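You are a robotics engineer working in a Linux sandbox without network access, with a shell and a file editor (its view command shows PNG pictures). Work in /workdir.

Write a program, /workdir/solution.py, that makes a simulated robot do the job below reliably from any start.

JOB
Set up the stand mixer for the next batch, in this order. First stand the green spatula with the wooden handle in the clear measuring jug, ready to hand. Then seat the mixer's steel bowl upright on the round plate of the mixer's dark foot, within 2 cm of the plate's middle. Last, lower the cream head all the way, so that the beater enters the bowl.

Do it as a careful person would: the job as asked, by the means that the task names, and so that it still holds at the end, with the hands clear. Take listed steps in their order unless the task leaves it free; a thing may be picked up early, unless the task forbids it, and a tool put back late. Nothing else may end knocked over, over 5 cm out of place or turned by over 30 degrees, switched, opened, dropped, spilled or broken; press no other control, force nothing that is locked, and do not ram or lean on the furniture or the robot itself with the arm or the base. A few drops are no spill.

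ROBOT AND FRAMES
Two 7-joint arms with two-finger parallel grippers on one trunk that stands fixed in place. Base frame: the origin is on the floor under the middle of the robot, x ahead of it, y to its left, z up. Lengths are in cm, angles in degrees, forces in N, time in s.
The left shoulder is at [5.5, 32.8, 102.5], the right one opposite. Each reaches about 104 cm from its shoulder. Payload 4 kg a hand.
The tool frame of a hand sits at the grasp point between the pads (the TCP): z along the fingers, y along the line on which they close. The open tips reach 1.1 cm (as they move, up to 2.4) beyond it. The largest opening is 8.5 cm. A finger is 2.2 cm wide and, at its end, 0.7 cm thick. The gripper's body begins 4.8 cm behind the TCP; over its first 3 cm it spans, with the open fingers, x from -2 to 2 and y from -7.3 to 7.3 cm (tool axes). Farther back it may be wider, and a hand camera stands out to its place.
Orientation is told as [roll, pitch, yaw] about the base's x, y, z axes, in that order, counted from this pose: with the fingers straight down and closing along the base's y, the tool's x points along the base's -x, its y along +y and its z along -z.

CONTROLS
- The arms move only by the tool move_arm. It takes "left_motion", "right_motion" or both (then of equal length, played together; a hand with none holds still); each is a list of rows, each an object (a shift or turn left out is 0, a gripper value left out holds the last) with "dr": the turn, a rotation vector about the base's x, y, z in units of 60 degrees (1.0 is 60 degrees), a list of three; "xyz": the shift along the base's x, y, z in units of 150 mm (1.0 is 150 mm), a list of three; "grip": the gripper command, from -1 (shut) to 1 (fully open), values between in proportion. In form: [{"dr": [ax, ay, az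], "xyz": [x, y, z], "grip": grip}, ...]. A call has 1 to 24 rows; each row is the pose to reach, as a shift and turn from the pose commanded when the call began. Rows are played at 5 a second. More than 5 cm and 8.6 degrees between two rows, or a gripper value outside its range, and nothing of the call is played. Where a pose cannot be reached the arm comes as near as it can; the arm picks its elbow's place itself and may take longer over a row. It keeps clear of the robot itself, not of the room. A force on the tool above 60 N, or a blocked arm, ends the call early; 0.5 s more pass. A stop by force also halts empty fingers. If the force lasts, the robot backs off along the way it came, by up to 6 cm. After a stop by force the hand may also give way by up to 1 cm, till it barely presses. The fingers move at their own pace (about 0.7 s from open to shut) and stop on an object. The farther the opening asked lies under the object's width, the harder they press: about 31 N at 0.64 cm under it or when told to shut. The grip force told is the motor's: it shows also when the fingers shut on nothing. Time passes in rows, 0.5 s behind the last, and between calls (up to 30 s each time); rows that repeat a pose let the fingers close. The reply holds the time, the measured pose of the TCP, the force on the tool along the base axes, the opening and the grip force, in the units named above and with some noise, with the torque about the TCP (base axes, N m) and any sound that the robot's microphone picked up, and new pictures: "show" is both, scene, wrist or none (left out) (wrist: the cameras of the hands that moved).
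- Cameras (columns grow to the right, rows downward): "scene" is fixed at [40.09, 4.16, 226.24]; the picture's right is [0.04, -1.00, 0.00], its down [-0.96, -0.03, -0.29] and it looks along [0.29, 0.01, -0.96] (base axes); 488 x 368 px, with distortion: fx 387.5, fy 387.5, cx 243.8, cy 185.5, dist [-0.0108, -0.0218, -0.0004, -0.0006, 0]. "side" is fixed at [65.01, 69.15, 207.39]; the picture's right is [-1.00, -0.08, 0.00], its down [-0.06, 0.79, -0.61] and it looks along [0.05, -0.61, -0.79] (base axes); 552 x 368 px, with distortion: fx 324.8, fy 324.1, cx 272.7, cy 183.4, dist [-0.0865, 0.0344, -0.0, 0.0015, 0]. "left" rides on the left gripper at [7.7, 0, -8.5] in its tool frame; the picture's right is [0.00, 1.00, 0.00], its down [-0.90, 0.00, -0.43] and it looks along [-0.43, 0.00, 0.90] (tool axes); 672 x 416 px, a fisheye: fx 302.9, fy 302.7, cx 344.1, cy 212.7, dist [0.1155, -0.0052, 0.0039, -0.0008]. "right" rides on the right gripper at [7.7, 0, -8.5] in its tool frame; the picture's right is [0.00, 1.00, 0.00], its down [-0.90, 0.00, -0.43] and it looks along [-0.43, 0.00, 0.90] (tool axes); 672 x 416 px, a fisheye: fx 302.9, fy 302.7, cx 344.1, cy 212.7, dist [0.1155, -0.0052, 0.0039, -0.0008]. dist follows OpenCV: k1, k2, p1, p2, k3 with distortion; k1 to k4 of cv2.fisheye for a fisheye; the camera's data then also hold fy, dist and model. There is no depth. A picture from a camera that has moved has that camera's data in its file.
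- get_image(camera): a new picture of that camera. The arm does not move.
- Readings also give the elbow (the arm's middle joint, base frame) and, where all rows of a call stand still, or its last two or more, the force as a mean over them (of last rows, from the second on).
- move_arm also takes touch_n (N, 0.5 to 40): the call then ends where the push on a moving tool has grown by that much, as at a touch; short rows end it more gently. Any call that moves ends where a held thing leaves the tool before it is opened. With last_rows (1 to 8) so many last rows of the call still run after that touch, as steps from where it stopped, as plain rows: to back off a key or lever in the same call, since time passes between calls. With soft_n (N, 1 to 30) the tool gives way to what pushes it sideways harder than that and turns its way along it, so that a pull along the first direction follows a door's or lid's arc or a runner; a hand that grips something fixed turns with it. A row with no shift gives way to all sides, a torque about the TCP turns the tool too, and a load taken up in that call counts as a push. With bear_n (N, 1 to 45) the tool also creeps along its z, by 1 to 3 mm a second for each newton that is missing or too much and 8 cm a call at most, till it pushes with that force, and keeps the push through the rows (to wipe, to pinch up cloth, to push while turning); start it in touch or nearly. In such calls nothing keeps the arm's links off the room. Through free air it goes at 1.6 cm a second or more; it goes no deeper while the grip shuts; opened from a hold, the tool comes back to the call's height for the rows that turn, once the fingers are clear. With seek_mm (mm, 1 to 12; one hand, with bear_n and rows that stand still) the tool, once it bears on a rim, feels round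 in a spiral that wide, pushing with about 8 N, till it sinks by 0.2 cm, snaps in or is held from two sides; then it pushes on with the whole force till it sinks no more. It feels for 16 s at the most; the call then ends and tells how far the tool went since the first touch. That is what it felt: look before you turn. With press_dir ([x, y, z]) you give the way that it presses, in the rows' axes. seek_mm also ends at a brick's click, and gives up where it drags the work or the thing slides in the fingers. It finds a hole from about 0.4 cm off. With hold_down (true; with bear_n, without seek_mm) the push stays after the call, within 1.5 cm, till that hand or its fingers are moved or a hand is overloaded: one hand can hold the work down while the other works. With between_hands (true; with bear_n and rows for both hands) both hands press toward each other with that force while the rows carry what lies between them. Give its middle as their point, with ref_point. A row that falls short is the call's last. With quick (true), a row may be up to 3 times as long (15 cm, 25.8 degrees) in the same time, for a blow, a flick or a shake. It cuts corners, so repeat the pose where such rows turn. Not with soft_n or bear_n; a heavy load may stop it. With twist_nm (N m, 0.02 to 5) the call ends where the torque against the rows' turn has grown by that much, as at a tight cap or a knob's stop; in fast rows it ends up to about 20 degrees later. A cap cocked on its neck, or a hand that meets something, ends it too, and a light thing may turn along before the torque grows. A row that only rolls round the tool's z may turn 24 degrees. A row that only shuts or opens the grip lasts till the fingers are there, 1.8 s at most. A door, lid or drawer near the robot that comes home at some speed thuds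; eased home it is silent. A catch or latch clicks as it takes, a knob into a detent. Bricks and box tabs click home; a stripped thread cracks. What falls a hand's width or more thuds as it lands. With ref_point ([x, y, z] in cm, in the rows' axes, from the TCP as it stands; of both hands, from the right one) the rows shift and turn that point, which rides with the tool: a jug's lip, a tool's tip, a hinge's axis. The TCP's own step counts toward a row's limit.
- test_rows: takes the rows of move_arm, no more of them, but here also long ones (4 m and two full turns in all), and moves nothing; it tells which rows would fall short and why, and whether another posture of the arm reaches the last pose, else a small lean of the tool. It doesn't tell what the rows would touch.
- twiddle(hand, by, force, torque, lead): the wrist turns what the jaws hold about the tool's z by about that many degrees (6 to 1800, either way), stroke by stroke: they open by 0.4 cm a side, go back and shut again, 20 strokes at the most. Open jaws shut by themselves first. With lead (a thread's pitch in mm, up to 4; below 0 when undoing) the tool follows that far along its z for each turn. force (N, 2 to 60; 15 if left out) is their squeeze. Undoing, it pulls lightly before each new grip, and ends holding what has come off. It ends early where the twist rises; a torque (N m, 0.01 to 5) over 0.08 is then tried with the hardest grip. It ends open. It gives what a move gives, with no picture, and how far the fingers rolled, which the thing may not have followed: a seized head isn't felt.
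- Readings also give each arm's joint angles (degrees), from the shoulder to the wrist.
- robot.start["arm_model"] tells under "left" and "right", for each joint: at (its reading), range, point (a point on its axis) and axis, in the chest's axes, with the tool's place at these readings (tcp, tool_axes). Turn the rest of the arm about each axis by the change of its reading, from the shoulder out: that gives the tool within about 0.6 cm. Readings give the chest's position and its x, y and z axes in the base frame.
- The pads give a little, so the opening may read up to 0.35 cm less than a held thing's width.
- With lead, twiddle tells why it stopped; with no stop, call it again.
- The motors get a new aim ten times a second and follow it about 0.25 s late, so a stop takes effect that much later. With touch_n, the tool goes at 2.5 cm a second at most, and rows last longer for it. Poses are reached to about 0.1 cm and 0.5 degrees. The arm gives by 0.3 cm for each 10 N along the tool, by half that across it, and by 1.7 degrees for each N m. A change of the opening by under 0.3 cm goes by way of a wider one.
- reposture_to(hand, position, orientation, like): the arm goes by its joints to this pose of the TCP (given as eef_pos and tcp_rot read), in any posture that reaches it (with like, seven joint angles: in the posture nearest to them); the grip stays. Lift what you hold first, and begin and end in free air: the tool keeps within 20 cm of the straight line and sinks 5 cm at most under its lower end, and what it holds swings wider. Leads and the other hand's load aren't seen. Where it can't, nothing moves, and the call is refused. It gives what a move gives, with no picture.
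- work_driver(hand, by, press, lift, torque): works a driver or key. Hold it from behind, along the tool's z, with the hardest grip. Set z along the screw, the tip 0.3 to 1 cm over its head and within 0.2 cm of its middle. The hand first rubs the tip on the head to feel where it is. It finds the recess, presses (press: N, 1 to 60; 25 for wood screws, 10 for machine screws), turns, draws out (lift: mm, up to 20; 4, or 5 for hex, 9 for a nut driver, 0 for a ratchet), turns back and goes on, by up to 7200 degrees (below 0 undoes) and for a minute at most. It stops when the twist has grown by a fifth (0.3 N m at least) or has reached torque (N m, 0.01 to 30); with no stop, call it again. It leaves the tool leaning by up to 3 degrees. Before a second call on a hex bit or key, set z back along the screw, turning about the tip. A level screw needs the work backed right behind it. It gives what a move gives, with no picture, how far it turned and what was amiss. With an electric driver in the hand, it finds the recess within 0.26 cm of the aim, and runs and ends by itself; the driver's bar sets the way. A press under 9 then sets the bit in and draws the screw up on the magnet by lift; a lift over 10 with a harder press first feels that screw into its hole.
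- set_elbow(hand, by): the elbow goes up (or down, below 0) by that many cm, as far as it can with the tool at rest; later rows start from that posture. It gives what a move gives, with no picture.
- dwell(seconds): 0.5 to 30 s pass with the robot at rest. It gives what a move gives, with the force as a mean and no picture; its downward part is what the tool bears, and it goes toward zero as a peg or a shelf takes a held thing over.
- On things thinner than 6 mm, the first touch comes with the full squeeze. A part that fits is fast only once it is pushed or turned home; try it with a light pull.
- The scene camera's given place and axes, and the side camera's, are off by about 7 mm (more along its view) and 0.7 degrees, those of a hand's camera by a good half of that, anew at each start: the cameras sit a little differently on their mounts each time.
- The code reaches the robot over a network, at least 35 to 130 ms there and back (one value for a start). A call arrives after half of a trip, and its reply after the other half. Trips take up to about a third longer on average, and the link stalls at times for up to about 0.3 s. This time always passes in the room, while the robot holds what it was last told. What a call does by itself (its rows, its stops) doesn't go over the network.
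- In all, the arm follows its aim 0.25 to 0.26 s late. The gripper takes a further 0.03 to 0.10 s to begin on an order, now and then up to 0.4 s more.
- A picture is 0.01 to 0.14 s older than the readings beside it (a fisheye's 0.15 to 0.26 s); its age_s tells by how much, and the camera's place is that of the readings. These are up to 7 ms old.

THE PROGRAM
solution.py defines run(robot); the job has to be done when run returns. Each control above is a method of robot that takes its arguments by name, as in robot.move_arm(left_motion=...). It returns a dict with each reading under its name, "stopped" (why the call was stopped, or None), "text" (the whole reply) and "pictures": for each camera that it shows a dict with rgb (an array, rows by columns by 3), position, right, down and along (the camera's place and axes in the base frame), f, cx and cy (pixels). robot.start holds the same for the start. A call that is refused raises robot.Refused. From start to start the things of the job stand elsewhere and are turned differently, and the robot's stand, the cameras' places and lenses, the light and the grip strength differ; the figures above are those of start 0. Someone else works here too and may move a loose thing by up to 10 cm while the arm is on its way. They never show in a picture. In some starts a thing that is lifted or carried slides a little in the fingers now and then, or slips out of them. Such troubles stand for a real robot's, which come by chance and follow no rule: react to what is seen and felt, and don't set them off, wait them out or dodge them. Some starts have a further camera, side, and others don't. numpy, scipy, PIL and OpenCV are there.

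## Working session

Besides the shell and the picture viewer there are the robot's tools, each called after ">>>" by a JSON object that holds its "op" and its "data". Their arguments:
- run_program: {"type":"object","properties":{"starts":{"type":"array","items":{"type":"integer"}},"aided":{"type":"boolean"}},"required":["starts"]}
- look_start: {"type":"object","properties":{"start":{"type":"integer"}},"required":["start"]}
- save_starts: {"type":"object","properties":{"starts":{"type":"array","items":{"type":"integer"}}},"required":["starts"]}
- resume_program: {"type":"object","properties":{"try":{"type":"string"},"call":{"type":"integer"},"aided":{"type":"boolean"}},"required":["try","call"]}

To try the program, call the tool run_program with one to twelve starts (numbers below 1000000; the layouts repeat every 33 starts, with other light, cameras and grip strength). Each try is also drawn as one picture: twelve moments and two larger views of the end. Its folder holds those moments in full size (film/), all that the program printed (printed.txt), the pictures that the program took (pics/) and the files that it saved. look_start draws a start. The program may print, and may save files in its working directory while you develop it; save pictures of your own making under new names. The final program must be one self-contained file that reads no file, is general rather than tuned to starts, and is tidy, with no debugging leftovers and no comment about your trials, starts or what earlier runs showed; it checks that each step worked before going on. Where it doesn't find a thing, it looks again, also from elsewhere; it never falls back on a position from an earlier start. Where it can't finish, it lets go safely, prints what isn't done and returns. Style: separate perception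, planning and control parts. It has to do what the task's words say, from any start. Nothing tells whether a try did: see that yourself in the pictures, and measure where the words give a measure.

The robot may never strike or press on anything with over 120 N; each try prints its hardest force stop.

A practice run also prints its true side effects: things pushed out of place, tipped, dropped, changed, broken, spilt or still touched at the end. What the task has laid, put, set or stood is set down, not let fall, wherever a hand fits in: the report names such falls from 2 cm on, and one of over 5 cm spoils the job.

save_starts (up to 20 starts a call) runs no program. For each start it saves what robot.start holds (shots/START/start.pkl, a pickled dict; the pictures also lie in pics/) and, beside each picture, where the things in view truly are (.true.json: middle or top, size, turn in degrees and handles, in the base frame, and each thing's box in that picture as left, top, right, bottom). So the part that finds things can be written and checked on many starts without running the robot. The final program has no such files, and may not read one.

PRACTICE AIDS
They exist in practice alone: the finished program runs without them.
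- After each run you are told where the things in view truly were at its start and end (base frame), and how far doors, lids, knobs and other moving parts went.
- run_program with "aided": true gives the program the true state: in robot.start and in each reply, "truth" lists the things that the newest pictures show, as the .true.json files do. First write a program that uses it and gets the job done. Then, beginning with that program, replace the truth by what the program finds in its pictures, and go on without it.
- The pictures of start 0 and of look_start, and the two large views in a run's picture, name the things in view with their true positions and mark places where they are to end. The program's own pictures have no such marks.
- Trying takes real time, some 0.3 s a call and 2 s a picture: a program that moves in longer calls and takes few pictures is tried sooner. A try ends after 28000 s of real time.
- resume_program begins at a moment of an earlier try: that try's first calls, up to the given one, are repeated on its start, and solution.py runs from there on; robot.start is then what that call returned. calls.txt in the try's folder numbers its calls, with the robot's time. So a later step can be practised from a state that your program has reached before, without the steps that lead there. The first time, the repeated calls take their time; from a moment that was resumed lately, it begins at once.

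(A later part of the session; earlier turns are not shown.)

```bash
cd /workdir; cat src/30_models.py src/32_view.py
```

```text
# ======================================================================================
# Perception: how the things look
# ======================================================================================

AROUND = unit(np.array([side for side in itertools.product((-1, 0, 1), repeat=3) if any(side)]))


class Body:
    """A convex piece of a thing, whose silhouette shows as an edge of the given look."""

    def __init__(self, points, look, clear=False, pose=np.eye(4)):
        self.look, self.clear, self.window = look, clear, None
        self.points = carry(pose, points[ConvexHull(points).vertices])
        sides = AROUND @ pose[:3, :3].T
        self.planes = np.c_[sides, -(self.points @ sides.T).max(0)]

    def curve(self, eye):
        """The silhouette seen from `eye`, counterclockwise."""
        towards = unit(self.points - eye)
        ahead = towards.mean(0)
        seen = towards @ frame(eye, ahead, np.roll(ahead, 1) * [1, -1, 1] + 0.01)[:3, :3]
        if seen[:, 2].min() < 0.05:
            return self.points[:0]
        order = ConvexHull(seen[:, :2] / seen[:, 2:]).vertices[::-1]
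        return self.points[np.r_[order, order[0]]]

    def blocks(self, eye, points):
        """Whether the piece stands between the eye and each of the points."""
        at_eye = self.planes[:, :3] @ eye + self.planes[:, 3] + 0.45
        at_point = points @ self.planes[:, :3].T + self.planes[:, 3] + 0.45
        crossing = at_eye / (at_eye - at_point + 1e-9)
        enters = np.where(at_eye > 0, np.where(at_point < 0, crossing, 2), 0).max(1)
        leaves = np.where((at_eye <= 0) & (at_point > 0), crossing, 1).min(1)
        return enters < leaves


@dataclass
class Ring:
    """A level circle on a thing; with `window`, it shows only through that other ring."""
    radius: float
    height: float
    look: str
    window: object = None
    clear = True

    def curve(self, eye):
        return circle(self.radius, self.height)

    def lets_see(self, eye, points):
        part = (self.height - points[:, 2:]) / (eye[2] - points[:, 2:])
        return (eye[2] > self.height) & (norm((points + (eye - points) * part)[:, :2]) < self.radius - 0.3)


def rounded(corners, radius):
    """Points on a solid that is grown by `radius` from the given corners."""
    return (np.array(corners, float)[:, None] + radius * AROUND).reshape(-1, 3)


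def prism(profile, half_width):
    """The corners of a solid with this (x, z) profile."""
    return [(x, y, z) for x, z in profile for y in (-half_width, half_width)]


def slab(outline, half_thickness):
    """The corners of a flat piece with this (x, half width) outline."""
    return np.array([(x, side * y, z) for x, y in outline for side in (-1, 1)
                     for z in (-half_thickness, half_thickness)])


def revolved(profile, count=32):
    return np.vstack([circle(radius, height, count) for radius, height in profile])


@cache
def mixer_model(head_angle):
    corners = [(x, y, 0) for x in (-7.05, 20.8) for y in (-9.1, 9.1)]
    foot = np.vstack([revolved([(2.6, 0.2), (3.2, 1.0), (3.2, 2.4), (2.8, 3.3), (1.8, 3.7)], 16) + corner
                      for corner in corners])
    column = rounded(prism([(13.75, 2), (21.2, 2), (21.2, 21.9), (13.75, 21.9)], 4.4), 1.0)
    housing = rounded(prism([(1.4, 1), (-26.6, 1), (-26.6, 6.3), (-21.2, 10.85), (1.4, 10.85)], 5.2), 1.0)
    hub = revolved([(4.25, -2.3), (4.25, -0.1)], 24) - EX * 20.65
    bar = rounded([BAR - EY * BAR_HALF, BAR + EY * BAR_HALF], 0.5)
    head = head_pose(np.eye(4), head_angle)
    return [Body(foot, "dark"), Body(column, "dark"), Ring(PLATE_RADIUS, PLATE_TOP, "bright"),
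            Body(housing, "cream", pose=head), Body(hub, "dark", pose=head), Body(bar, "dark", pose=head)]


FIRST_HEAD_PIECE = 3
RIM = Ring(BOWL_RADIUS, BOWL_HEIGHT, "line")
MODELS = {
    "mixer": mixer_model(HEAD_RAISED),
    "bowl": [RIM, Ring(4.4, 1.1, "line", RIM),
             Body(revolved([(4.5, 0.1), (6.8, 2.3), (8.35, 4.3), (9.3, 7.0), (9.8, 10), (BOWL_RADIUS, BOWL_HEIGHT)]),
                  "step")],
    "jug": [Ring(JUG_RING, JUG_FLOOR, "thread"), Ring(JUG_RADIUS, JUG_HEIGHT, "faint"),
            Body(revolved([(4.6, 0.1), (JUG_RADIUS, JUG_HEIGHT)]), "faint", clear=True)],
    "spatula": [Body(slab([(3.0, 1.1), (4.4, 2.0), (6.4, 2.6), (12.5, 2.7), (13.3, 1.6)], 0.2), "green", True),
                Body(slab([(-13.4, 0.3), (-13.0, 0.7), (-12, 0.9), (2.9, 0.7)], 0.35), "brown", True)],
    "bag": [Body(np.array(prism([(-6.8, 0), (6.8, 0), (6.8, 29.6), (-6.8, 29.6)], 12.8)), "brown")],
}


def finger_pieces(opening):
    """Convex pieces, in the tool frame, that cover the fingers as the hand's camera sees them."""
    half, tip = opening / 2, finger_reach(opening)
    pad = [(half, tip), (half + 0.8, tip), (half + 1.5, tip - 3), (half, tip - 4.5)]
    links = [(half + 0.2, tip - 4.6), (half + 2.6, tip - 4.9), (half / 2 + 4, -7), (half / 2 + 4, -9.5), (0.6, -9.5)]
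    pieces = [np.array([(x * depth, side * y, z) for y, z in outline for x in (-1, 1)])
              for outline, depth in ((pad, 1.1), (links, 1.6)) for side in (-1, 1)]
    return pieces + [np.array([(x, y, z) for x in (-2, 2) for y in (-4, 4) for z in (-6.4, -9)])]


# ======================================================================================
# Perception: pictures
# ======================================================================================

def sample(image, pixels):
    """The image's values at a two-dimensional array of pixel places."""
    pixels = pixels.astype(np.float32)
    return cv2.remap(image, pixels[..., 0], pixels[..., 1], cv2.INTER_LINEAR, borderMode=cv2.BORDER_REPLICATE)


class View:
    """One picture, with its camera's data and a mask of the pixels that the robot doesn't hide."""

    def __init__(self, camera, picture, arm_balls, opening=None):
        self.camera, self.picture = camera, picture
        self.nominal = frame(np.array(picture["position"]), np.array(picture["along"]), np.array(picture["right"]))
        rgb = np.asarray(picture["rgb"], np.float32)
        red, green, blue = np.moveaxis(np.log(cv2.GaussianBlur(rgb, (0, 0), 0.9) + 12), -1, 0)
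        over_red, over_blue = green - red, green - blue
        over_red, over_blue = over_red - np.median(over_red), over_blue - np.median(over_blue)
        self.light = np.log(cv2.GaussianBlur(rgb.mean(-1), (0, 0), 0.6) + 12)
        self.green = np.clip(np.minimum(over_red, over_blue), 0, 0.35)
        self.brown = np.clip(np.minimum(-1.5 * over_red, over_blue), 0, 0.4)
        self.yellow = np.clip(over_blue - over_red / 2, -0.2, 0.3)
        self.gaudy = (np.maximum(np.abs(over_red), np.abs(over_blue)) > 0.35).astype(np.float32)
        self.free = self.unhidden(arm_balls, opening)

    def project(self, local):
        """Pixels for points in the camera's frame."""
        data = self.picture
        k, (x, y, z) = data["dist"], np.moveaxis(local, -1, 0)
        if data["model"] == "fisheye":
            r = np.hypot(x, y) + 1e-9
            t = np.minimum(np.arctan2(r, z), 1.5)
            scale = t * np.polyval([k[3], k[2], k[1], k[0], 1], t * t) / r
            x, y = x * scale, y * scale
        else:
            x, y = x / np.maximum(z, 1), y / np.maximum(z, 1)
            r2 = np.minimum(x * x + y * y, 1.6)
            scale = np.polyval([k[4], k[1], k[0], 1], r2)
            x, y = (x * scale + 2 * k[2] * x * y + k[3] * (r2 + 2 * x * x),
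                    y * scale + 2 * k[3] * x * y + k[2] * (r2 + 2 * y * y))
        return np.stack([data["f"] * x + data["cx"], data["fy"] * y + data["cy"]], -1)

    def unhidden(self, arm_balls, opening):
        hidden = np.zeros(self.light.shape, np.uint8)
        pieces = [carry(inv(self.nominal), rounded([ball[:3]], ball[3])) for ball in arm_balls]
        pieces = [piece for piece in pieces if piece[:, 2].min() > 1]
        if opening is not None:
            to_camera = inv(shift(LENS) @ about(EY, -LENS_TILT) @ about(EZ, np.pi / 2))
            pieces += [carry(to_camera, np.vstack([piece, (piece + np.roll(piece, 2, 0)) / 2]))
                       for piece in finger_pieces(opening)]
        for piece in pieces:
            cv2.fillConvexPoly(hidden, cv2.convexHull(self.project(piece).clip(-3000, 3000).astype(np.int32)), 1)
        hidden = cv2.dilate(hidden, np.ones((3, 3) if opening is None else (17, 17), np.uint8))
        if opening is not None:
            column, row = np.meshgrid(*map(np.arange, hidden.shape[::-1]))
            hidden[np.hypot(column - self.picture["cx"], row - self.picture["cy"]) > 1.2 * self.picture["f"]] = 1
        return np.pad(1.0 - hidden[2:-2, 2:-2], 2).astype(np.float32)

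    @cached_property
    def dark(self):
        """From -1 to 1: how much each pixel looks like the mixer's dark parts."""
        return np.clip((np.median(self.light[self.free > 0]) - 0.42 - self.light) / 0.2, -1, 1)

    def strength(self, look, pixels):
        """How much each step along each row of pixels, from inside to outside, looks like that edge."""
        def rise(image):
            profile = sample(image, pixels)
            return np.roll(profile, -1, 1) - np.roll(profile, 1, 1)

        def crest():
            profile = sample(self.light, pixels)
            return 2 * profile - np.roll(profile, -2, 1) - np.roll(profile, 2, 1)
        contrast = {
            "dark": lambda: rise(self.light) / 0.15,
            "bright": lambda: -rise(self.light) / 0.15,
            "step": lambda: np.abs(rise(self.light)) / 0.08,
            "cream": lambda: np.hypot(rise(self.light), 3 * rise(self.yellow)) / 0.12,
            "green": lambda: -rise(self.green) / 0.08,
            "brown": lambda: -rise(self.brown) / 0.08,
            "line": lambda: np.hypot(rise(self.light), crest()) / 0.1,
            "thread": lambda: np.abs(crest()) / 0.08,
            "faint": lambda: np.hypot(rise(self.light), 0.7 * crest()) / 0.04,
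        }[look]()
        return np.maximum(contrast, 0)


@dataclass
class Edges:
    """Points of a thing's outline in one view, and the edges found across the outline there."""
    camera: str
    slopes: np.ndarray      # pixels that a point goes outward, by the thing's pose and the camera's
    offsets: np.ndarray     # pixels from each point to its edge
    weights: np.ndarray
    scale: np.ndarray       # pixels in a centimetre
    support: np.ndarray     # how much more of an edge there is at each point than beside it
    part: np.ndarray
    points: np.ndarray


def outline(view, eye, pose, model, blockers):
    """The thing's visible outline: points and directions in its own frame, and their pieces' numbers."""
    local_eye, found = carry(inv(pose), origin(eye)), []
    spacing = max(0.4, 3 * norm(local_eye) / view.picture["f"])
    for number, piece in enumerate(model):
        curve = piece.curve(local_eye)
        if len(curve) < 2:
            continue
        run = np.r_[0, np.cumsum(norm(np.diff(curve, axis=0)))]
        at = np.arange(spacing / 2, run[-1], spacing)
        index = np.searchsorted(run, at) - 1
        along = unit(curve[index + 1] - curve[index])
        points = curve[index] + along * (at - run[index])[:, None]
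        seen = np.ones(len(points), bool)
        if piece.window:
            seen = piece.window.lets_see(local_eye, points)
        others = [] if piece.window else [(pose, other) for other in model if other is not piece]
        for place, other in others + blockers:
            if not other.clear:
                seen &= ~other.blocks(carry(inv(place), origin(eye)), carry(inv(place) @ pose, points))
        found.append(np.c_[points, along, np.full(len(points), number)][seen])
    found = np.vstack(found + [np.empty((0, 7))])
    return found[:, :3], found[:, 3:6], found[:, 6].astype(int)


def find_edges(view, eye, pose, model, blockers, reach):
    """Look for the thing's edges within about `reach` cm of where this pose puts them."""
    points, along, part = outline(view, eye, pose, model, blockers)
    relative = inv(eye) @ pose
    local = carry(relative, points)
    pixels = view.project(local)
    seen = (sample(view.free, pixels[None])[0] > 0.5) & (local[:, 2] > 2) if len(points) else np.zeros(0, bool)
    if seen.sum() < 6:
        return None
    points, along, part, local, pixels = (values[seen] for values in (points, along, part, local, pixels))
    jacobian = np.stack([view.project(local + 0.01 * axis) - pixels for axis in np.eye(3)], -1) / 0.01
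    tangent = unit((jacobian @ (along @ relative[:3, :3].T)[..., None])[..., 0])
    normal = tangent[:, ::-1] * [-1, 1]
    outward = (normal[:, None] @ jacobian)[:, 0]
    own = outward @ relative[:3, :3]
    slopes = np.c_[own, np.cross(points, own), -outward, -np.cross(local, outward)]

    scale = view.picture["f"] / norm(local)
    width = np.maximum(reach * scale, 1.5)
    steps = np.arange(-int(2 * width.max()) - 9, int(2 * width.max()) + 10)
    rows = pixels[:, None] + steps[:, None] * normal[:, None]
    strength = np.zeros(rows.shape[:2])
    for number in np.unique(part):
        here = part == number
        strength[here] = np.mean([view.strength(model[number].look, rows[here] + aside * tangent[here, None])
                                  for aside in (-1, 0, 1)], 0)
    strength[:, :2] = strength[:, -2:] = 0
    strength *= sample(view.free, rows)
    before, after = np.roll(strength, 1, 1), np.roll(strength, -1, 1)
    peaks = np.where((strength >= before) & (strength > after), strength ** 2 / (1 + strength ** 2), 0)
    best = (peaks * np.exp(-0.5 * (steps / width[:, None]) ** 2)).argmax(1)
    at = np.arange(len(best)), best
    offsets = steps[best] + 0.5 * (after - before)[at] / (2 * strength - before - after + 1e-6)[at]

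    near = np.maximum(1.3, 0.15 * scale)[:, None]
    on, *beside = ((peaks * np.exp(-0.5 * ((steps - centre * near) / near) ** 2)).max(1) for centre in (0, -4, 4))
    return Edges(view.camera, slopes, offsets.clip(steps[0], steps[-1]), peaks[at], scale,
                 on - np.mean(beside, 0), part, points)


# ======================================================================================
# Perception: what is believed
# ======================================================================================

CAMERAS = ("scene", "side") + HANDS
SLOTS = {name: slice(6 * i, 6 * i + 6) for i, name in enumerate(CAMERAS + tuple(MODELS))}
LOOSE = np.array([4, 4, 0.1, 0.2 * DEG, 0.2 * DEG, 15 * DEG])
NUDGED = np.array([0.15, 0.15, 0, 0, 0, 0.2 * DEG])
DRIFT = np.array([0.03] * 3 + [0.03 * DEG] * 3)


@dataclass
class Belief:
    """The poses of the things and the errors of the cameras' mounts, with their joint covariance."""
    poses: dict
    covariance: np.ndarray
    head_angle: float = HEAD_RAISED

    @classmethod
    def initial(cls):
        fixed, riding = [0.6, 0.6, 1.4] + [0.6 * DEG] * 3, [0.35, 0.35, 0.8] + [0.4 * DEG] * 3
        spreads = np.concatenate([fixed, fixed, riding, riding] + [LOOSE] * len(MODELS))
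        return cls({camera: np.eye(4) for camera in CAMERAS}, np.diag(spreads ** 2))

    def eye(self, view):
        return view.nominal @ self.poses[view.camera]

    def model(self, name):
        return mixer_model(self.head_angle) if name == "mixer" else MODELS.get(name, [])

    def placing(self, name, pose, spread=LOOSE, pivot=None):
        """The belief with this thing put anew, loose by `spread` in its own frame or the pivot's."""
        lever = np.eye(4) if pivot is None else inv(pose) @ pivot
        turn = lever[:3, :3]
        mapping = np.block([[turn, np.cross(origin(lever), turn.T).T], [np.zeros((3, 3)), turn]])
        covariance, slot = self.covariance.copy(), SLOTS[name]
        covariance[slot], covariance[:, slot] = 0, 0
        covariance[slot, slot] = mapping @ np.diag(np.square(spread)) @ mapping.T
        return replace(self, poses={**self.poses, name: pose}, covariance=covariance)

    def loosened(self, name):
        """The belief with a little more play for this thing and the cameras, so that it never sets hard."""
        play = np.zeros(len(self.covariance))
        play[:6 * len(CAMERAS)], play[SLOTS[name]] = np.tile(DRIFT, len(CAMERAS)), NUDGED
        return replace(self, covariance=self.covariance + np.diag(play ** 2))

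    def without(self, name):
        return replace(self, poses={key: pose for key, pose in self.poses.items() if key != name})

    def blockers(self, name):
        return [(pose, piece) for other, pose in self.poses.items() if other != name
                for piece in self.model(other) if not piece.clear]

    def sees(self, name, view, points):
        """The pixels of these points of the named thing, and whether each is in plain view."""
        eye = self.eye(view)
        local = (points - origin(eye)) @ eye[:3, :3]
        pixels = view.project(local)
        seen = (sample(view.free, pixels) > 0.5) & (local[..., 2] > 2)
        for pose, piece in self.blockers(name):
            seen[seen] = ~piece.blocks(carry(inv(pose), origin(eye)), carry(inv(pose), points[seen]))
        return pixels, seen

    def edges(self, name, views, reach):
        found = [find_edges(view, self.eye(view), self.poses[name], self.model(name), self.blockers(name), reach)
                 for view in views]
        return [edges for edges in found if edges]

    def support(self, name, views, first_piece=0):
        """From about 0 to 1: how well the views' edges bear out the thing's outline. Near views count most."""
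        total, weights = 0, 1
        for edges in self.edges(name, views, 0.2):
            counted = edges.support[edges.part >= first_piece]
            weight = np.median(edges.scale).clip(1, 8) / max(len(counted), 60)
            total, weights = total + weight * counted.sum(), weights + weight * len(counted)
        return total / weights

    def fitted(self, name, views, reaches=(1.6, 1.0, 0.6, 0.3, 0.2)):
        """The belief after drawing the thing's outline onto the edges of the views."""
        prior, state, now = inv(self.covariance), np.zeros(len(self.covariance)), self
        for reach in reaches:
            rows, offsets, weights, scales = [np.empty((0, len(state)))], [[]], [[]], [[]]
            for edges in now.edges(name, views, reach):
                row = np.zeros((len(edges.slopes), len(state)))
                row[:, SLOTS[name]], row[:, SLOTS[edges.camera]] = edges.slopes[:, :6], edges.slopes[:, 6:]
                error = np.hypot(0.6, (0.05 + 0.25 * reach) * edges.scale)
                rows.append(row)
                offsets.append(edges.offsets)
                weights.append(edges.weights * min(1, 40 / len(row)) / error ** 2)
                scales.append(np.maximum(0.5 * reach * edges.scale, 1))
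            rows, offsets, weights, scales = map(np.concatenate, (rows, offsets, weights, scales))
            step = np.zeros_like(state)
            for widening in (3, 1.5, 1):
                robust = weights / (1 + ((offsets - rows @ step) / (scales * widening)) ** 2)
                information = prior + rows.T @ (rows * robust[:, None])
                step = np.linalg.solve(information, rows.T @ (robust * offsets) - prior @ state)
            state = state + step
            now = Belief({key: pose @ shift(state[SLOTS[key]][:3]) @ spin(state[SLOTS[key]][3:])
                          for key, pose in self.poses.items()}, inv(information), self.head_angle)
        return now
```

```bash
cd /workdir; cat src/34_search.py src/36_eyes.py
```

```text
# ======================================================================================
# Perception: searching
# ======================================================================================

@dataclass
class Patch:
    """A rectangle of places on the worktop, on which pictures are laid out flat."""
    low: np.ndarray
    high: np.ndarray
    step: float
    border: float       # the maps reach this much farther than the places

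    def places(self, height=0.0, padded=False):
        pad = self.pad if padded else 0
        x, y = (low + self.step * np.arange(-pad, int((high - low) / self.step) + pad)
                for low, high in zip(self.low[:2], self.high[:2]))
        return vec(x[:, None], y, WORKTOP + height)

    @property
    def pad(self):
        return int(self.border / self.step) + 1

    def flatten(self, belief, name, view, image, height):
        """The image as it lies at this height, and where that level is in plain view."""
        eye, places = belief.eye(view), self.places(height, padded=True)
        stride = max(1, int(1.3 / self.step))
        seen = np.kron(belief.sees(name, view, places[::stride, ::stride])[1], np.ones((stride, stride), np.float32))
        return sample(image, view.project((places - origin(eye)) @ eye[:3, :3])), seen[:len(places), :places.shape[1]]

    def blend(self, belief, name, views, colour, height, unseen):
        """The mean of the views' colour maps at this height, with a value for what none of them sees."""
        flats = [self.flatten(belief, name, view, colour(view), height) for view in views]
        count = sum(seen for _, seen in flats)
        return np.where(count, sum(flat * seen for flat, seen in flats) / np.maximum(count, 1), unseen)

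    def offset(self, padded, point):
        """For each place, the map's value at that offset from it."""
        i, j = self.pad + np.round(point[:2] / self.step).astype(int)
        return padded[i:len(padded) + i - 2 * self.pad, j:padded.shape[1] + j - 2 * self.pad]

    def peaks(self, score, count, radius=3.0):
        """Indices of the best scores above zero, no two of them within `radius`."""
        score, reach, found = score.copy(), int(radius / self.step), []
        while len(found) < count and score.max() > 0:
            i, j = np.unravel_index(score.argmax(), score.shape)
            score[max(i - reach, 0):i + reach + 1, max(j - reach, 0):j + reach + 1] = 0
            found.append((i, j))
        return found


def frame_points(low, high, height, spacing=4.0):
    """Points along the sides of a level rectangle."""
    corners = np.array([low, (high[0], low[1]), high, (low[0], high[1]), low], float)
    points = np.vstack([np.linspace(a, b, max(int(norm(b - a) / spacing), 1), endpoint=False)
                        for a, b in zip(corners, corners[1:])])
    return vec(*points.T, height)


def greenness(view):
    return np.clip(view.green / 0.1 - 1, -1, 1)


def brownness(view):
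    return np.clip(view.brown / 0.12 - 1, -1, 1)


def darkness(view):
    return view.dark


# Points of a thing, the colour that they should have (or lack, with a weight below 0), and a weight.
PATTERNS = {
    "mixer": [(frame_points((-8.5, -10), (21, 10), 3), darkness, 1.0),
              (frame_points((-13.5, -15), (27, 15), 1), darkness, -1.0),
              (frame_points((-2, -2), (2, 2), 3), darkness, -0.15),
              (frame_points((15, -2), (19, 2), 14), darkness, 0.2),
              (frame_points((15, -3), (21, 3), 33), darkness, -0.3),
              (frame_points((7, -3), (13, 3), 43), darkness, -0.3)],
    "bag": [(frame_points((-5.5, -11.5), (5.5, 11.5), height), brownness, 0.5) for height in (2, 28)]
           + [(frame_points((-10, -16), (10, 16), height), brownness, -0.15) for height in (2, 28)],
}


def pattern_votes(belief, name, views, low, high, count):
    """Poses at which the views show the thing's pattern of colours, the best first, with their scores."""
    patch = Patch(low, high, 1.25, 32)
    maps = {level: patch.blend(belief, name, views, *level, -0.2)
            for level in {(colour, points[0, 2]) for points, colour, _ in PATTERNS[name]}}
    yaws = np.arange(0, 360, 6) * DEG
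    scores = np.array([sum(weight / len(points) * sum(patch.offset(maps[colour, points[0, 2]], point)
                                                      for point in carry(about(EZ, yaw), points))
                           for points, colour, weight in PATTERNS[name]) for yaw in yaws])
    scores /= sum(abs(weight) for _, _, weight in PATTERNS[name])
    places, score = patch.places(), scores.max(0)
    score[norm(places[..., :2]) < 38] = 0
    return [(shift(places[at]) @ about(EZ, yaws[scores[(slice(None), *at)].argmax()]), score[at])
            for at in patch.peaks(score, count)]


BLADE_MIDDLE = EX * 9
SPATULA_PATTERN = [(frame_points((6, -1.5), (12, 1.5), 0, 2), greenness, 1.0),
                   (frame_points((1, -4.5), (15.5, 4.5), 0, 5), greenness, -0.5),
                   (vec(np.arange(-12, 2.5, 2), 0, 0), brownness, 0.8),
                   (frame_points((-15.5, -2.8), (1, 2.8), 0, 5), brownness, -0.3)]


def spatula_match(belief, views, poses):
    """From -1 to 1 for each pose: how well the views show the spatula's colours there."""
    total = 0
    for points, colour, weight in SPATULA_PATTERN:
        sights = [belief.sees("spatula", view, carry(poses, points)) for view in views]
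        shown = sum(sample(colour(view), pixels) * seen for view, (pixels, seen) in zip(views, sights))
        total = total + weight * (shown / (sum(seen for _, seen in sights) + 0.3)).mean(1)
    return total / sum(abs(weight) for _, _, weight in SPATULA_PATTERN)


def spatula_votes(belief, name, views, low, high, count):
    """Poses of the spatula, lying or leaning, with its blade at the greenest spots; the best first."""
    patch, heights = Patch(low, high, 1.3, 0), [SPATULA_MID] + ([2.5, 4.5, 7, 10] if len(views) > 1 else [])
    green = []
    for height in heights:
        flats = [patch.flatten(belief, name, view, greenness(view), height) for view in views]
        mean = sum((flat + 0.7) * seen for flat, seen in flats) / (sum(seen for _, seen in flats) + 1)
        green.append(ndimage.uniform_filter(mean, 3))
    green, votes = np.array(green), []
    for at in patch.peaks(green.max(0), count + 2, 5):
        place = patch.places(heights[green[(slice(None), *at)].argmax()], padded=True)[at]
        x, y, yaw = grid(*[np.arange(-2, 2.1, 1)] * 2, np.arange(0, 360, 6) * DEG)
        flat = standing(place[0] + x, place[1] + y, yaw, SPATULA_MID) @ shift(-BLADE_MIDDLE)
        yaw, dip, move = grid(np.arange(0, 360, 8) * DEG, np.radians([-10, 0, 10, 22, 35, 48, 60, 70]), np.arange(7))
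        moves = np.r_[np.zeros((1, 3)), np.eye(3), -np.eye(3)] * 1.3
        free = shift(place + moves[move]) @ about(EZ, yaw) @ about(EY, dip) @ shift(-BLADE_MIDDLE)
        free = free[carry(free, np.outer([-1, 1], SPATULA_TIP))[..., 2].min(1) > WORKTOP - 1]
        for poses, handicap in ((flat, 0), (free, 0.05))[:len(heights)]:
            match = spatula_match(belief, views, poses) - handicap
            votes.append((poses[match.argmax()], match.max()))
    if "jug" in belief.poses:
        poses = spatula_stances(origin(belief.poses["jug"]))
        match = spatula_match(belief, views, poses)
        votes.append((poses[match.argmax()], match.max()))
    return sorted(votes, key=lambda vote: -vote[1])[:count]


def spatula_stances(jug):
    """The ways in which the spatula can stand in the jug: its tip on the floor, its handle against the rim."""
    side, aside, back, twist = grid(np.arange(0, 360, 10) * DEG, [-2, 0, 2], [0, 1.5, 3], np.radians([0, 60, 120]))
    tip = jug + EZ * JUG_FLOOR - heading(side) * back[:, None] + heading(side + np.pi / 2) * aside[:, None]
    rim = jug + EZ * JUG_HEIGHT + heading(side) * (JUG_RADIUS - 0.7)
    return frame(tip, tip - rim, heading(side + twist)) @ about(EY, -np.pi / 2) @ shift(-SPATULA_TIP)


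TAKEN = [("bowl", EX * 0, 13), ("mixer", EX * 0, 14), ("mixer", EX * 14, 14), ("bag", -EY * 7, 10), ("bag", EY * 7, 10)]


def ring_map(patch, belief, name, view, ring):
    """For each place, how clearly the view shows this ring of a thing that stands there."""
    blur = 0.4 * patch.step * view.picture["f"] / norm(origin(view.nominal) - (patch.low + patch.high) / 2)
    flat, seen = patch.flatten(belief, name, view, cv2.GaussianBlur(view.light, (0, 0), max(blur, 0.1)), ring.height)
    dx, dy, dxx, dxy, dyy = (ndimage.gaussian_filter(flat, 1.0, order)
                             for order in ((1, 0), (0, 1), (2, 0), (1, 1), (0, 2)))
    slope = 0 if ring.look == "thread" else 0.7
    energy = slope * (dx * dx + dy * dy) + dxx * dxx + dyy * dyy
    floor = 0.5 * cv2.GaussianBlur(energy, (0, 0), 1.5 / patch.step) + 0.006 ** 2
    crossing = []
    for c, s, _ in heading(np.arange(12) * 15 * DEG):
        power = slope * (c * dx + s * dy) ** 2 + (c * c * dxx + 2 * c * s * dxy + s * s * dyy) ** 2
        crossing.append(power / (power + floor) * seen)
    total = 0
    for step in range(48):
        sector = (step + 1) // 2
        point = heading(step * 7.5 * DEG) * ring.radius
        total = total + patch.offset(crossing[sector % 12], point) - patch.offset(crossing[(sector + 6) % 12], point)
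    return total / 48


def ring_votes(belief, name, views, low, high, count, height=0.0):
    """Poses at which the views show the rings of the bowl or the jug, the best first, with their scores."""
    patch = Patch(low, high, 0.3 if name == "jug" else 0.5, 11)
    rings = [replace(piece, height=piece.height + height) for piece in MODELS[name] if isinstance(piece, Ring)]
    places, score = patch.places(height), 0
    for view in views:
        first, second = (ring_map(patch, belief, name, view, ring) for ring in rings)
        here = ndimage.maximum_filter(first + 0.7 * ndimage.maximum_filter(second, 3), 3)
        score = score + np.maximum(here, 0) ** 2
    score = np.sqrt(score) * (norm(places[..., :2]) > 38)
    if name == "jug":
        # The worktop shows through the clear jug, so nothing gaudy can be where it stands.
        gaudy = patch.blend(belief, name, views, lambda view: view.gaudy, 1.5, 0)
        score *= np.clip(1.2 - 3 * patch.offset(ndimage.uniform_filter(gaudy, int(10 / patch.step)), EX * 0), 0.2, 1)
    for other, middle, radius in TAKEN * (not height):
        if other != name and other in belief.poses:
            score[apart(places, carry(belief.poses[other], middle)) < radius] = 0
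    return [(shift(places[at]), score[at]) for at in patch.peaks(score, count)]


TURNS = np.arange(-180, 180, 2) * DEG
BOWL_HANDLE = vec([10.8, 11.8, 12.7, 13.2, 13.3, 13.3, 13.1, 12.4, 11.4, 10.4], 0,
                  [12.9, 12.9, 12.4, 11.4, 10.3, 9.2, 8.0, 7.1, 6.9, 6.9])


def handle_votes(belief, views):
    """For each further turn of the bowl, how much the views speak for or against its thin handle being there."""
    bowl, votes = belief.poses["bowl"], 0
    local = carry(about(EZ, TURNS), BOWL_HANDLE)
    for view in views:
        eye = carry(inv(bowl), origin(belief.eye(view)))
        pixels, seen = belief.sees("bowl", view, carry(bowl, local))
        seen[seen] = ~MODELS["bowl"][-1].blocks(eye, local[seen] - 0.8 * heading(bearing(local[seen])))
        across = unit(np.gradient(pixels, axis=1))[..., ::-1] * [-1, 1] * max(2, view.picture["f"] / norm(eye))
        one, two = (sample(view.light, pixels + side * across) - sample(view.light, pixels) for side in (-1, 1))
        bar = np.tanh(np.minimum(np.abs(one), np.abs(two)) * (one * two > 0) / 0.12)
        votes = votes + ndimage.maximum_filter1d(((bar - 0.25) * seen).mean(1), 3, mode="wrap")
    return votes


def front_edge(belief, views):
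    """The worktop's front edge: the clearest long line that has the things behind it."""
    things = np.array([origin(belief.poses[name]) for name in ("mixer", "bowl", "jug") if name in belief.poses])
    middle = things[0]
    patch = Patch(middle - 90, middle + 90, 0.6, 0)
    flats = [patch.flatten(belief, "", view, view.light, 0) for view in views]
    slopes = [(*(ndimage.gaussian_filter(flat, 1.2, order) for order in ((1, 0), (0, 1))), seen)
              for flat, seen in flats]
    corner, best = patch.places(padded=True)[0, 0], (-np.inf, None)
    for yaw in bearing(middle) + np.arange(-60, 61, 1.5) * DEG:
        across, along = heading(yaw), heading(yaw + np.pi / 2)
        depths = np.arange(36, max((things @ across).min() - 4, 37), 0.6)
        line = depths[:, None, None] * across + (middle @ along + np.arange(-55, 56, 2))[:, None] * along
        cells = (line - corner)[..., 1::-1] / patch.step
        score = 0
        for dx, dy, seen in slopes:
            step, cross = (sample((dx * v[0] + dy * v[1]).astype(np.float32), cells) for v in (across, along))
            clear = (np.tanh(np.abs(step) / 0.03) - np.tanh(np.abs(cross) / 0.03)) * sample(seen, cells)
            score = score + ndimage.maximum_filter1d(clear.mean(1), 3)
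        if score.max() > best[0]:
            best = score.max(), standing(*(across * depths[score.argmax()])[:2], yaw)
    return best[1]


# ======================================================================================
# Perception: keeping track of the things
# ======================================================================================

SEARCHES = {"mixer": (pattern_votes, 5), "bag": (pattern_votes, 10), "spatula": (spatula_votes, 3),
            "bowl": (ring_votes, 3), "jug": (ring_votes, 3)}       # who names candidates, and how many
LEAST_VOTE = {"mixer": 0.1, "bag": 0.3, "spatula": 0.4, "bowl": 0.3, "jug": 0.42}
LEAST_SUPPORT = {"mixer": 0.3, "bag": 0.2, "spatula": 0.22, "bowl": 0.22, "jug": 0.13}
TILTED = np.array([2, 2, 2, 10 * DEG, 10 * DEG, 10 * DEG])
GRIP_PLAY = {"spatula": [1.5, 0.1, 0.5, 1.5 * DEG, 8 * DEG, 1.5 * DEG],       # in the tool frame
             "bowl": [0.7, 0.3, 0.7, 5 * DEG, 5 * DEG, 5 * DEG]}
SLIPS = {"spatula": [(EX * slide, EY * turn) for slide in (0, -2, 2) for turn in (0, -10, 10)],
         "bowl": [(EX * 0, turn) for turn in itertools.product((0, -8, 8), repeat=3)]}
WITHIN_REACH = vec(-20, -125, WORKTOP), vec(115, 125, WORKTOP)


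def around(place, reach):
    return place - vec(reach, reach, 0), place + vec(reach, reach, 0)


class Eyes:
    """Turns views into knowledge of the scene."""

    def __init__(self):
        self.belief, self.edge = Belief.initial(), None

    def scene(self):
        things = {name: self.belief.poses.get(name) for name in MODELS}
        return Scene(head_angle=self.belief.head_angle, edge=self.edge, **things)

    @staticmethod
    def focus(views):
        """A first guess at the middle of the workplace: where the scene camera is aimed."""
        eye = next(view.nominal for view in views if view.camera == "scene")
        return origin(eye) + eye[:3, 2] * (WORKTOP + 10 - eye[2, 3]) / eye[2, 2]

    def put(self, name, pose, spread=TILTED / 2):
        self.belief = self.belief.placing(name, pose, spread)

    def votes(self, name, views, low, high):
        belief, (voter, count) = self.belief, SEARCHES[name]
        votes = voter(belief, name, views, low, high, count)
        if name == "bowl":
            if "mixer" in belief.poses:
                votes += voter(belief, name, views, *around(origin(belief.poses["mixer"]), 12), 1, PLATE_TOP)
            known = belief.poses.get(name)
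            votes = [(pose @ about(EZ, bearing(origin(pose)) if known is None else yaw_of(known)), vote)
                     for pose, vote in votes]
        return [(pose, vote) for pose, vote in votes if vote > LEAST_VOTE[name]]

    def search(self, name, views, low, high):
        """The belief with the thing where the views bear it out best, and its support."""
        best = 0, 0, self.belief
        for pose, vote in self.votes(name, views, low, high):
            level = abs(pose[2, 2]) > 0.9999 and pose[2, 3] < WORKTOP + 1
            fit = self.belief.placing(name, pose, LOOSE if level else TILTED).fitted(name, views)
            support = fit.support(name, views)
            best = max(best, (vote * support, support, fit), key=lambda entry: entry[0])
        return best[2], best[1]

    def update(self, name, views, region):
        """Refine the thing's pose or, if it has moved, find it in the region; returns whether it shows."""
        fit, support = self.search(name, views, *region)
        if name in self.belief.poses:
            kept = self.belief.loosened(name).fitted(name, views)
            kept_support = kept.support(name, views)
            if kept_support > 0.8 * support:
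                fit, support = kept, kept_support
        self.last = support
        if support > LEAST_SUPPORT[name]:
            self.belief = fit
        return support > LEAST_SUPPORT[name]

    def find(self, name, views):
        return self.update(name, views, WITHIN_REACH)

    def track(self, name, views, place=None):
        """Look for the thing near the given place, or else near where it was."""
        return self.update(name, views, around(origin(self.belief.poses[name]) if place is None else place, 20))

    def map_room(self, views):
        """Find the worktop's front edge and the tall paper bag, which the arms have to mind."""
        self.edge = front_edge(self.belief, views)
        self.find("bag", views)

    def jug_places(self, views):
        """Places on the worktop where the jug seems to stand, the likeliest first."""
        found = []
        for pose, vote in ring_votes(self.belief, "jug", views, *WITHIN_REACH, 14):
            if carry(inv(self.edge), origin(pose))[0] > 2:
                fit = self.belief.placing("jug", pose).fitted("jug", views)
                found.append((vote * fit.support("jug", views), origin(fit.poses["jug"])))
        return [place for _, place in sorted(found, key=lambda entry: -entry[0])[:4]]

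    def see_bowl_handle(self, views):
        """Turn the bowl to where its handle shows; in doubt it is as it was, or on the hidden far side."""
        turn = TURNS[(handle_votes(self.belief, views) + 0.3 * np.cos(TURNS)).argmax()]
        self.put("bowl", self.belief.poses["bowl"] @ about(EZ, turn), LOOSE)
        self.belief = self.belief.fitted("bowl", views)

    def in_hand(self, name, pose, tool, views):
        """The pose of a held thing, which may have slid or sagged from the given one; None if it doesn't show."""
        best = 0, None
        for move, turn in SLIPS[name]:
            guess = tool @ shift(move) @ spin(np.radians(turn)) @ inv(tool) @ pose
            fit = self.belief.placing(name, guess, GRIP_PLAY[name], tool).fitted(name, views)
            support = fit.support(name, views)
            if support > 1.1 * best[0]:
                best = support, fit
        self.last = best[0]
        if best[0] < LEAST_SUPPORT[name]:
            return None
        self.belief = best[1]
        return self.belief.poses[name]

    def see_head(self, views):
        """Find the angle at which the views bear out the head's outline best."""
        def support(angle):
            return replace(self.belief, head_angle=angle).support("mixer", views, FIRST_HEAD_PIECE)
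        rough = max(np.arange(0, 51, 2.5) * DEG, key=support)
        angle = max(np.clip(rough + np.arange(-2, 2.1, 0.5) * DEG, 0, HEAD_RAISED), key=support)
        self.last = support(angle)
        self.belief = replace(self.belief, head_angle=angle)
```

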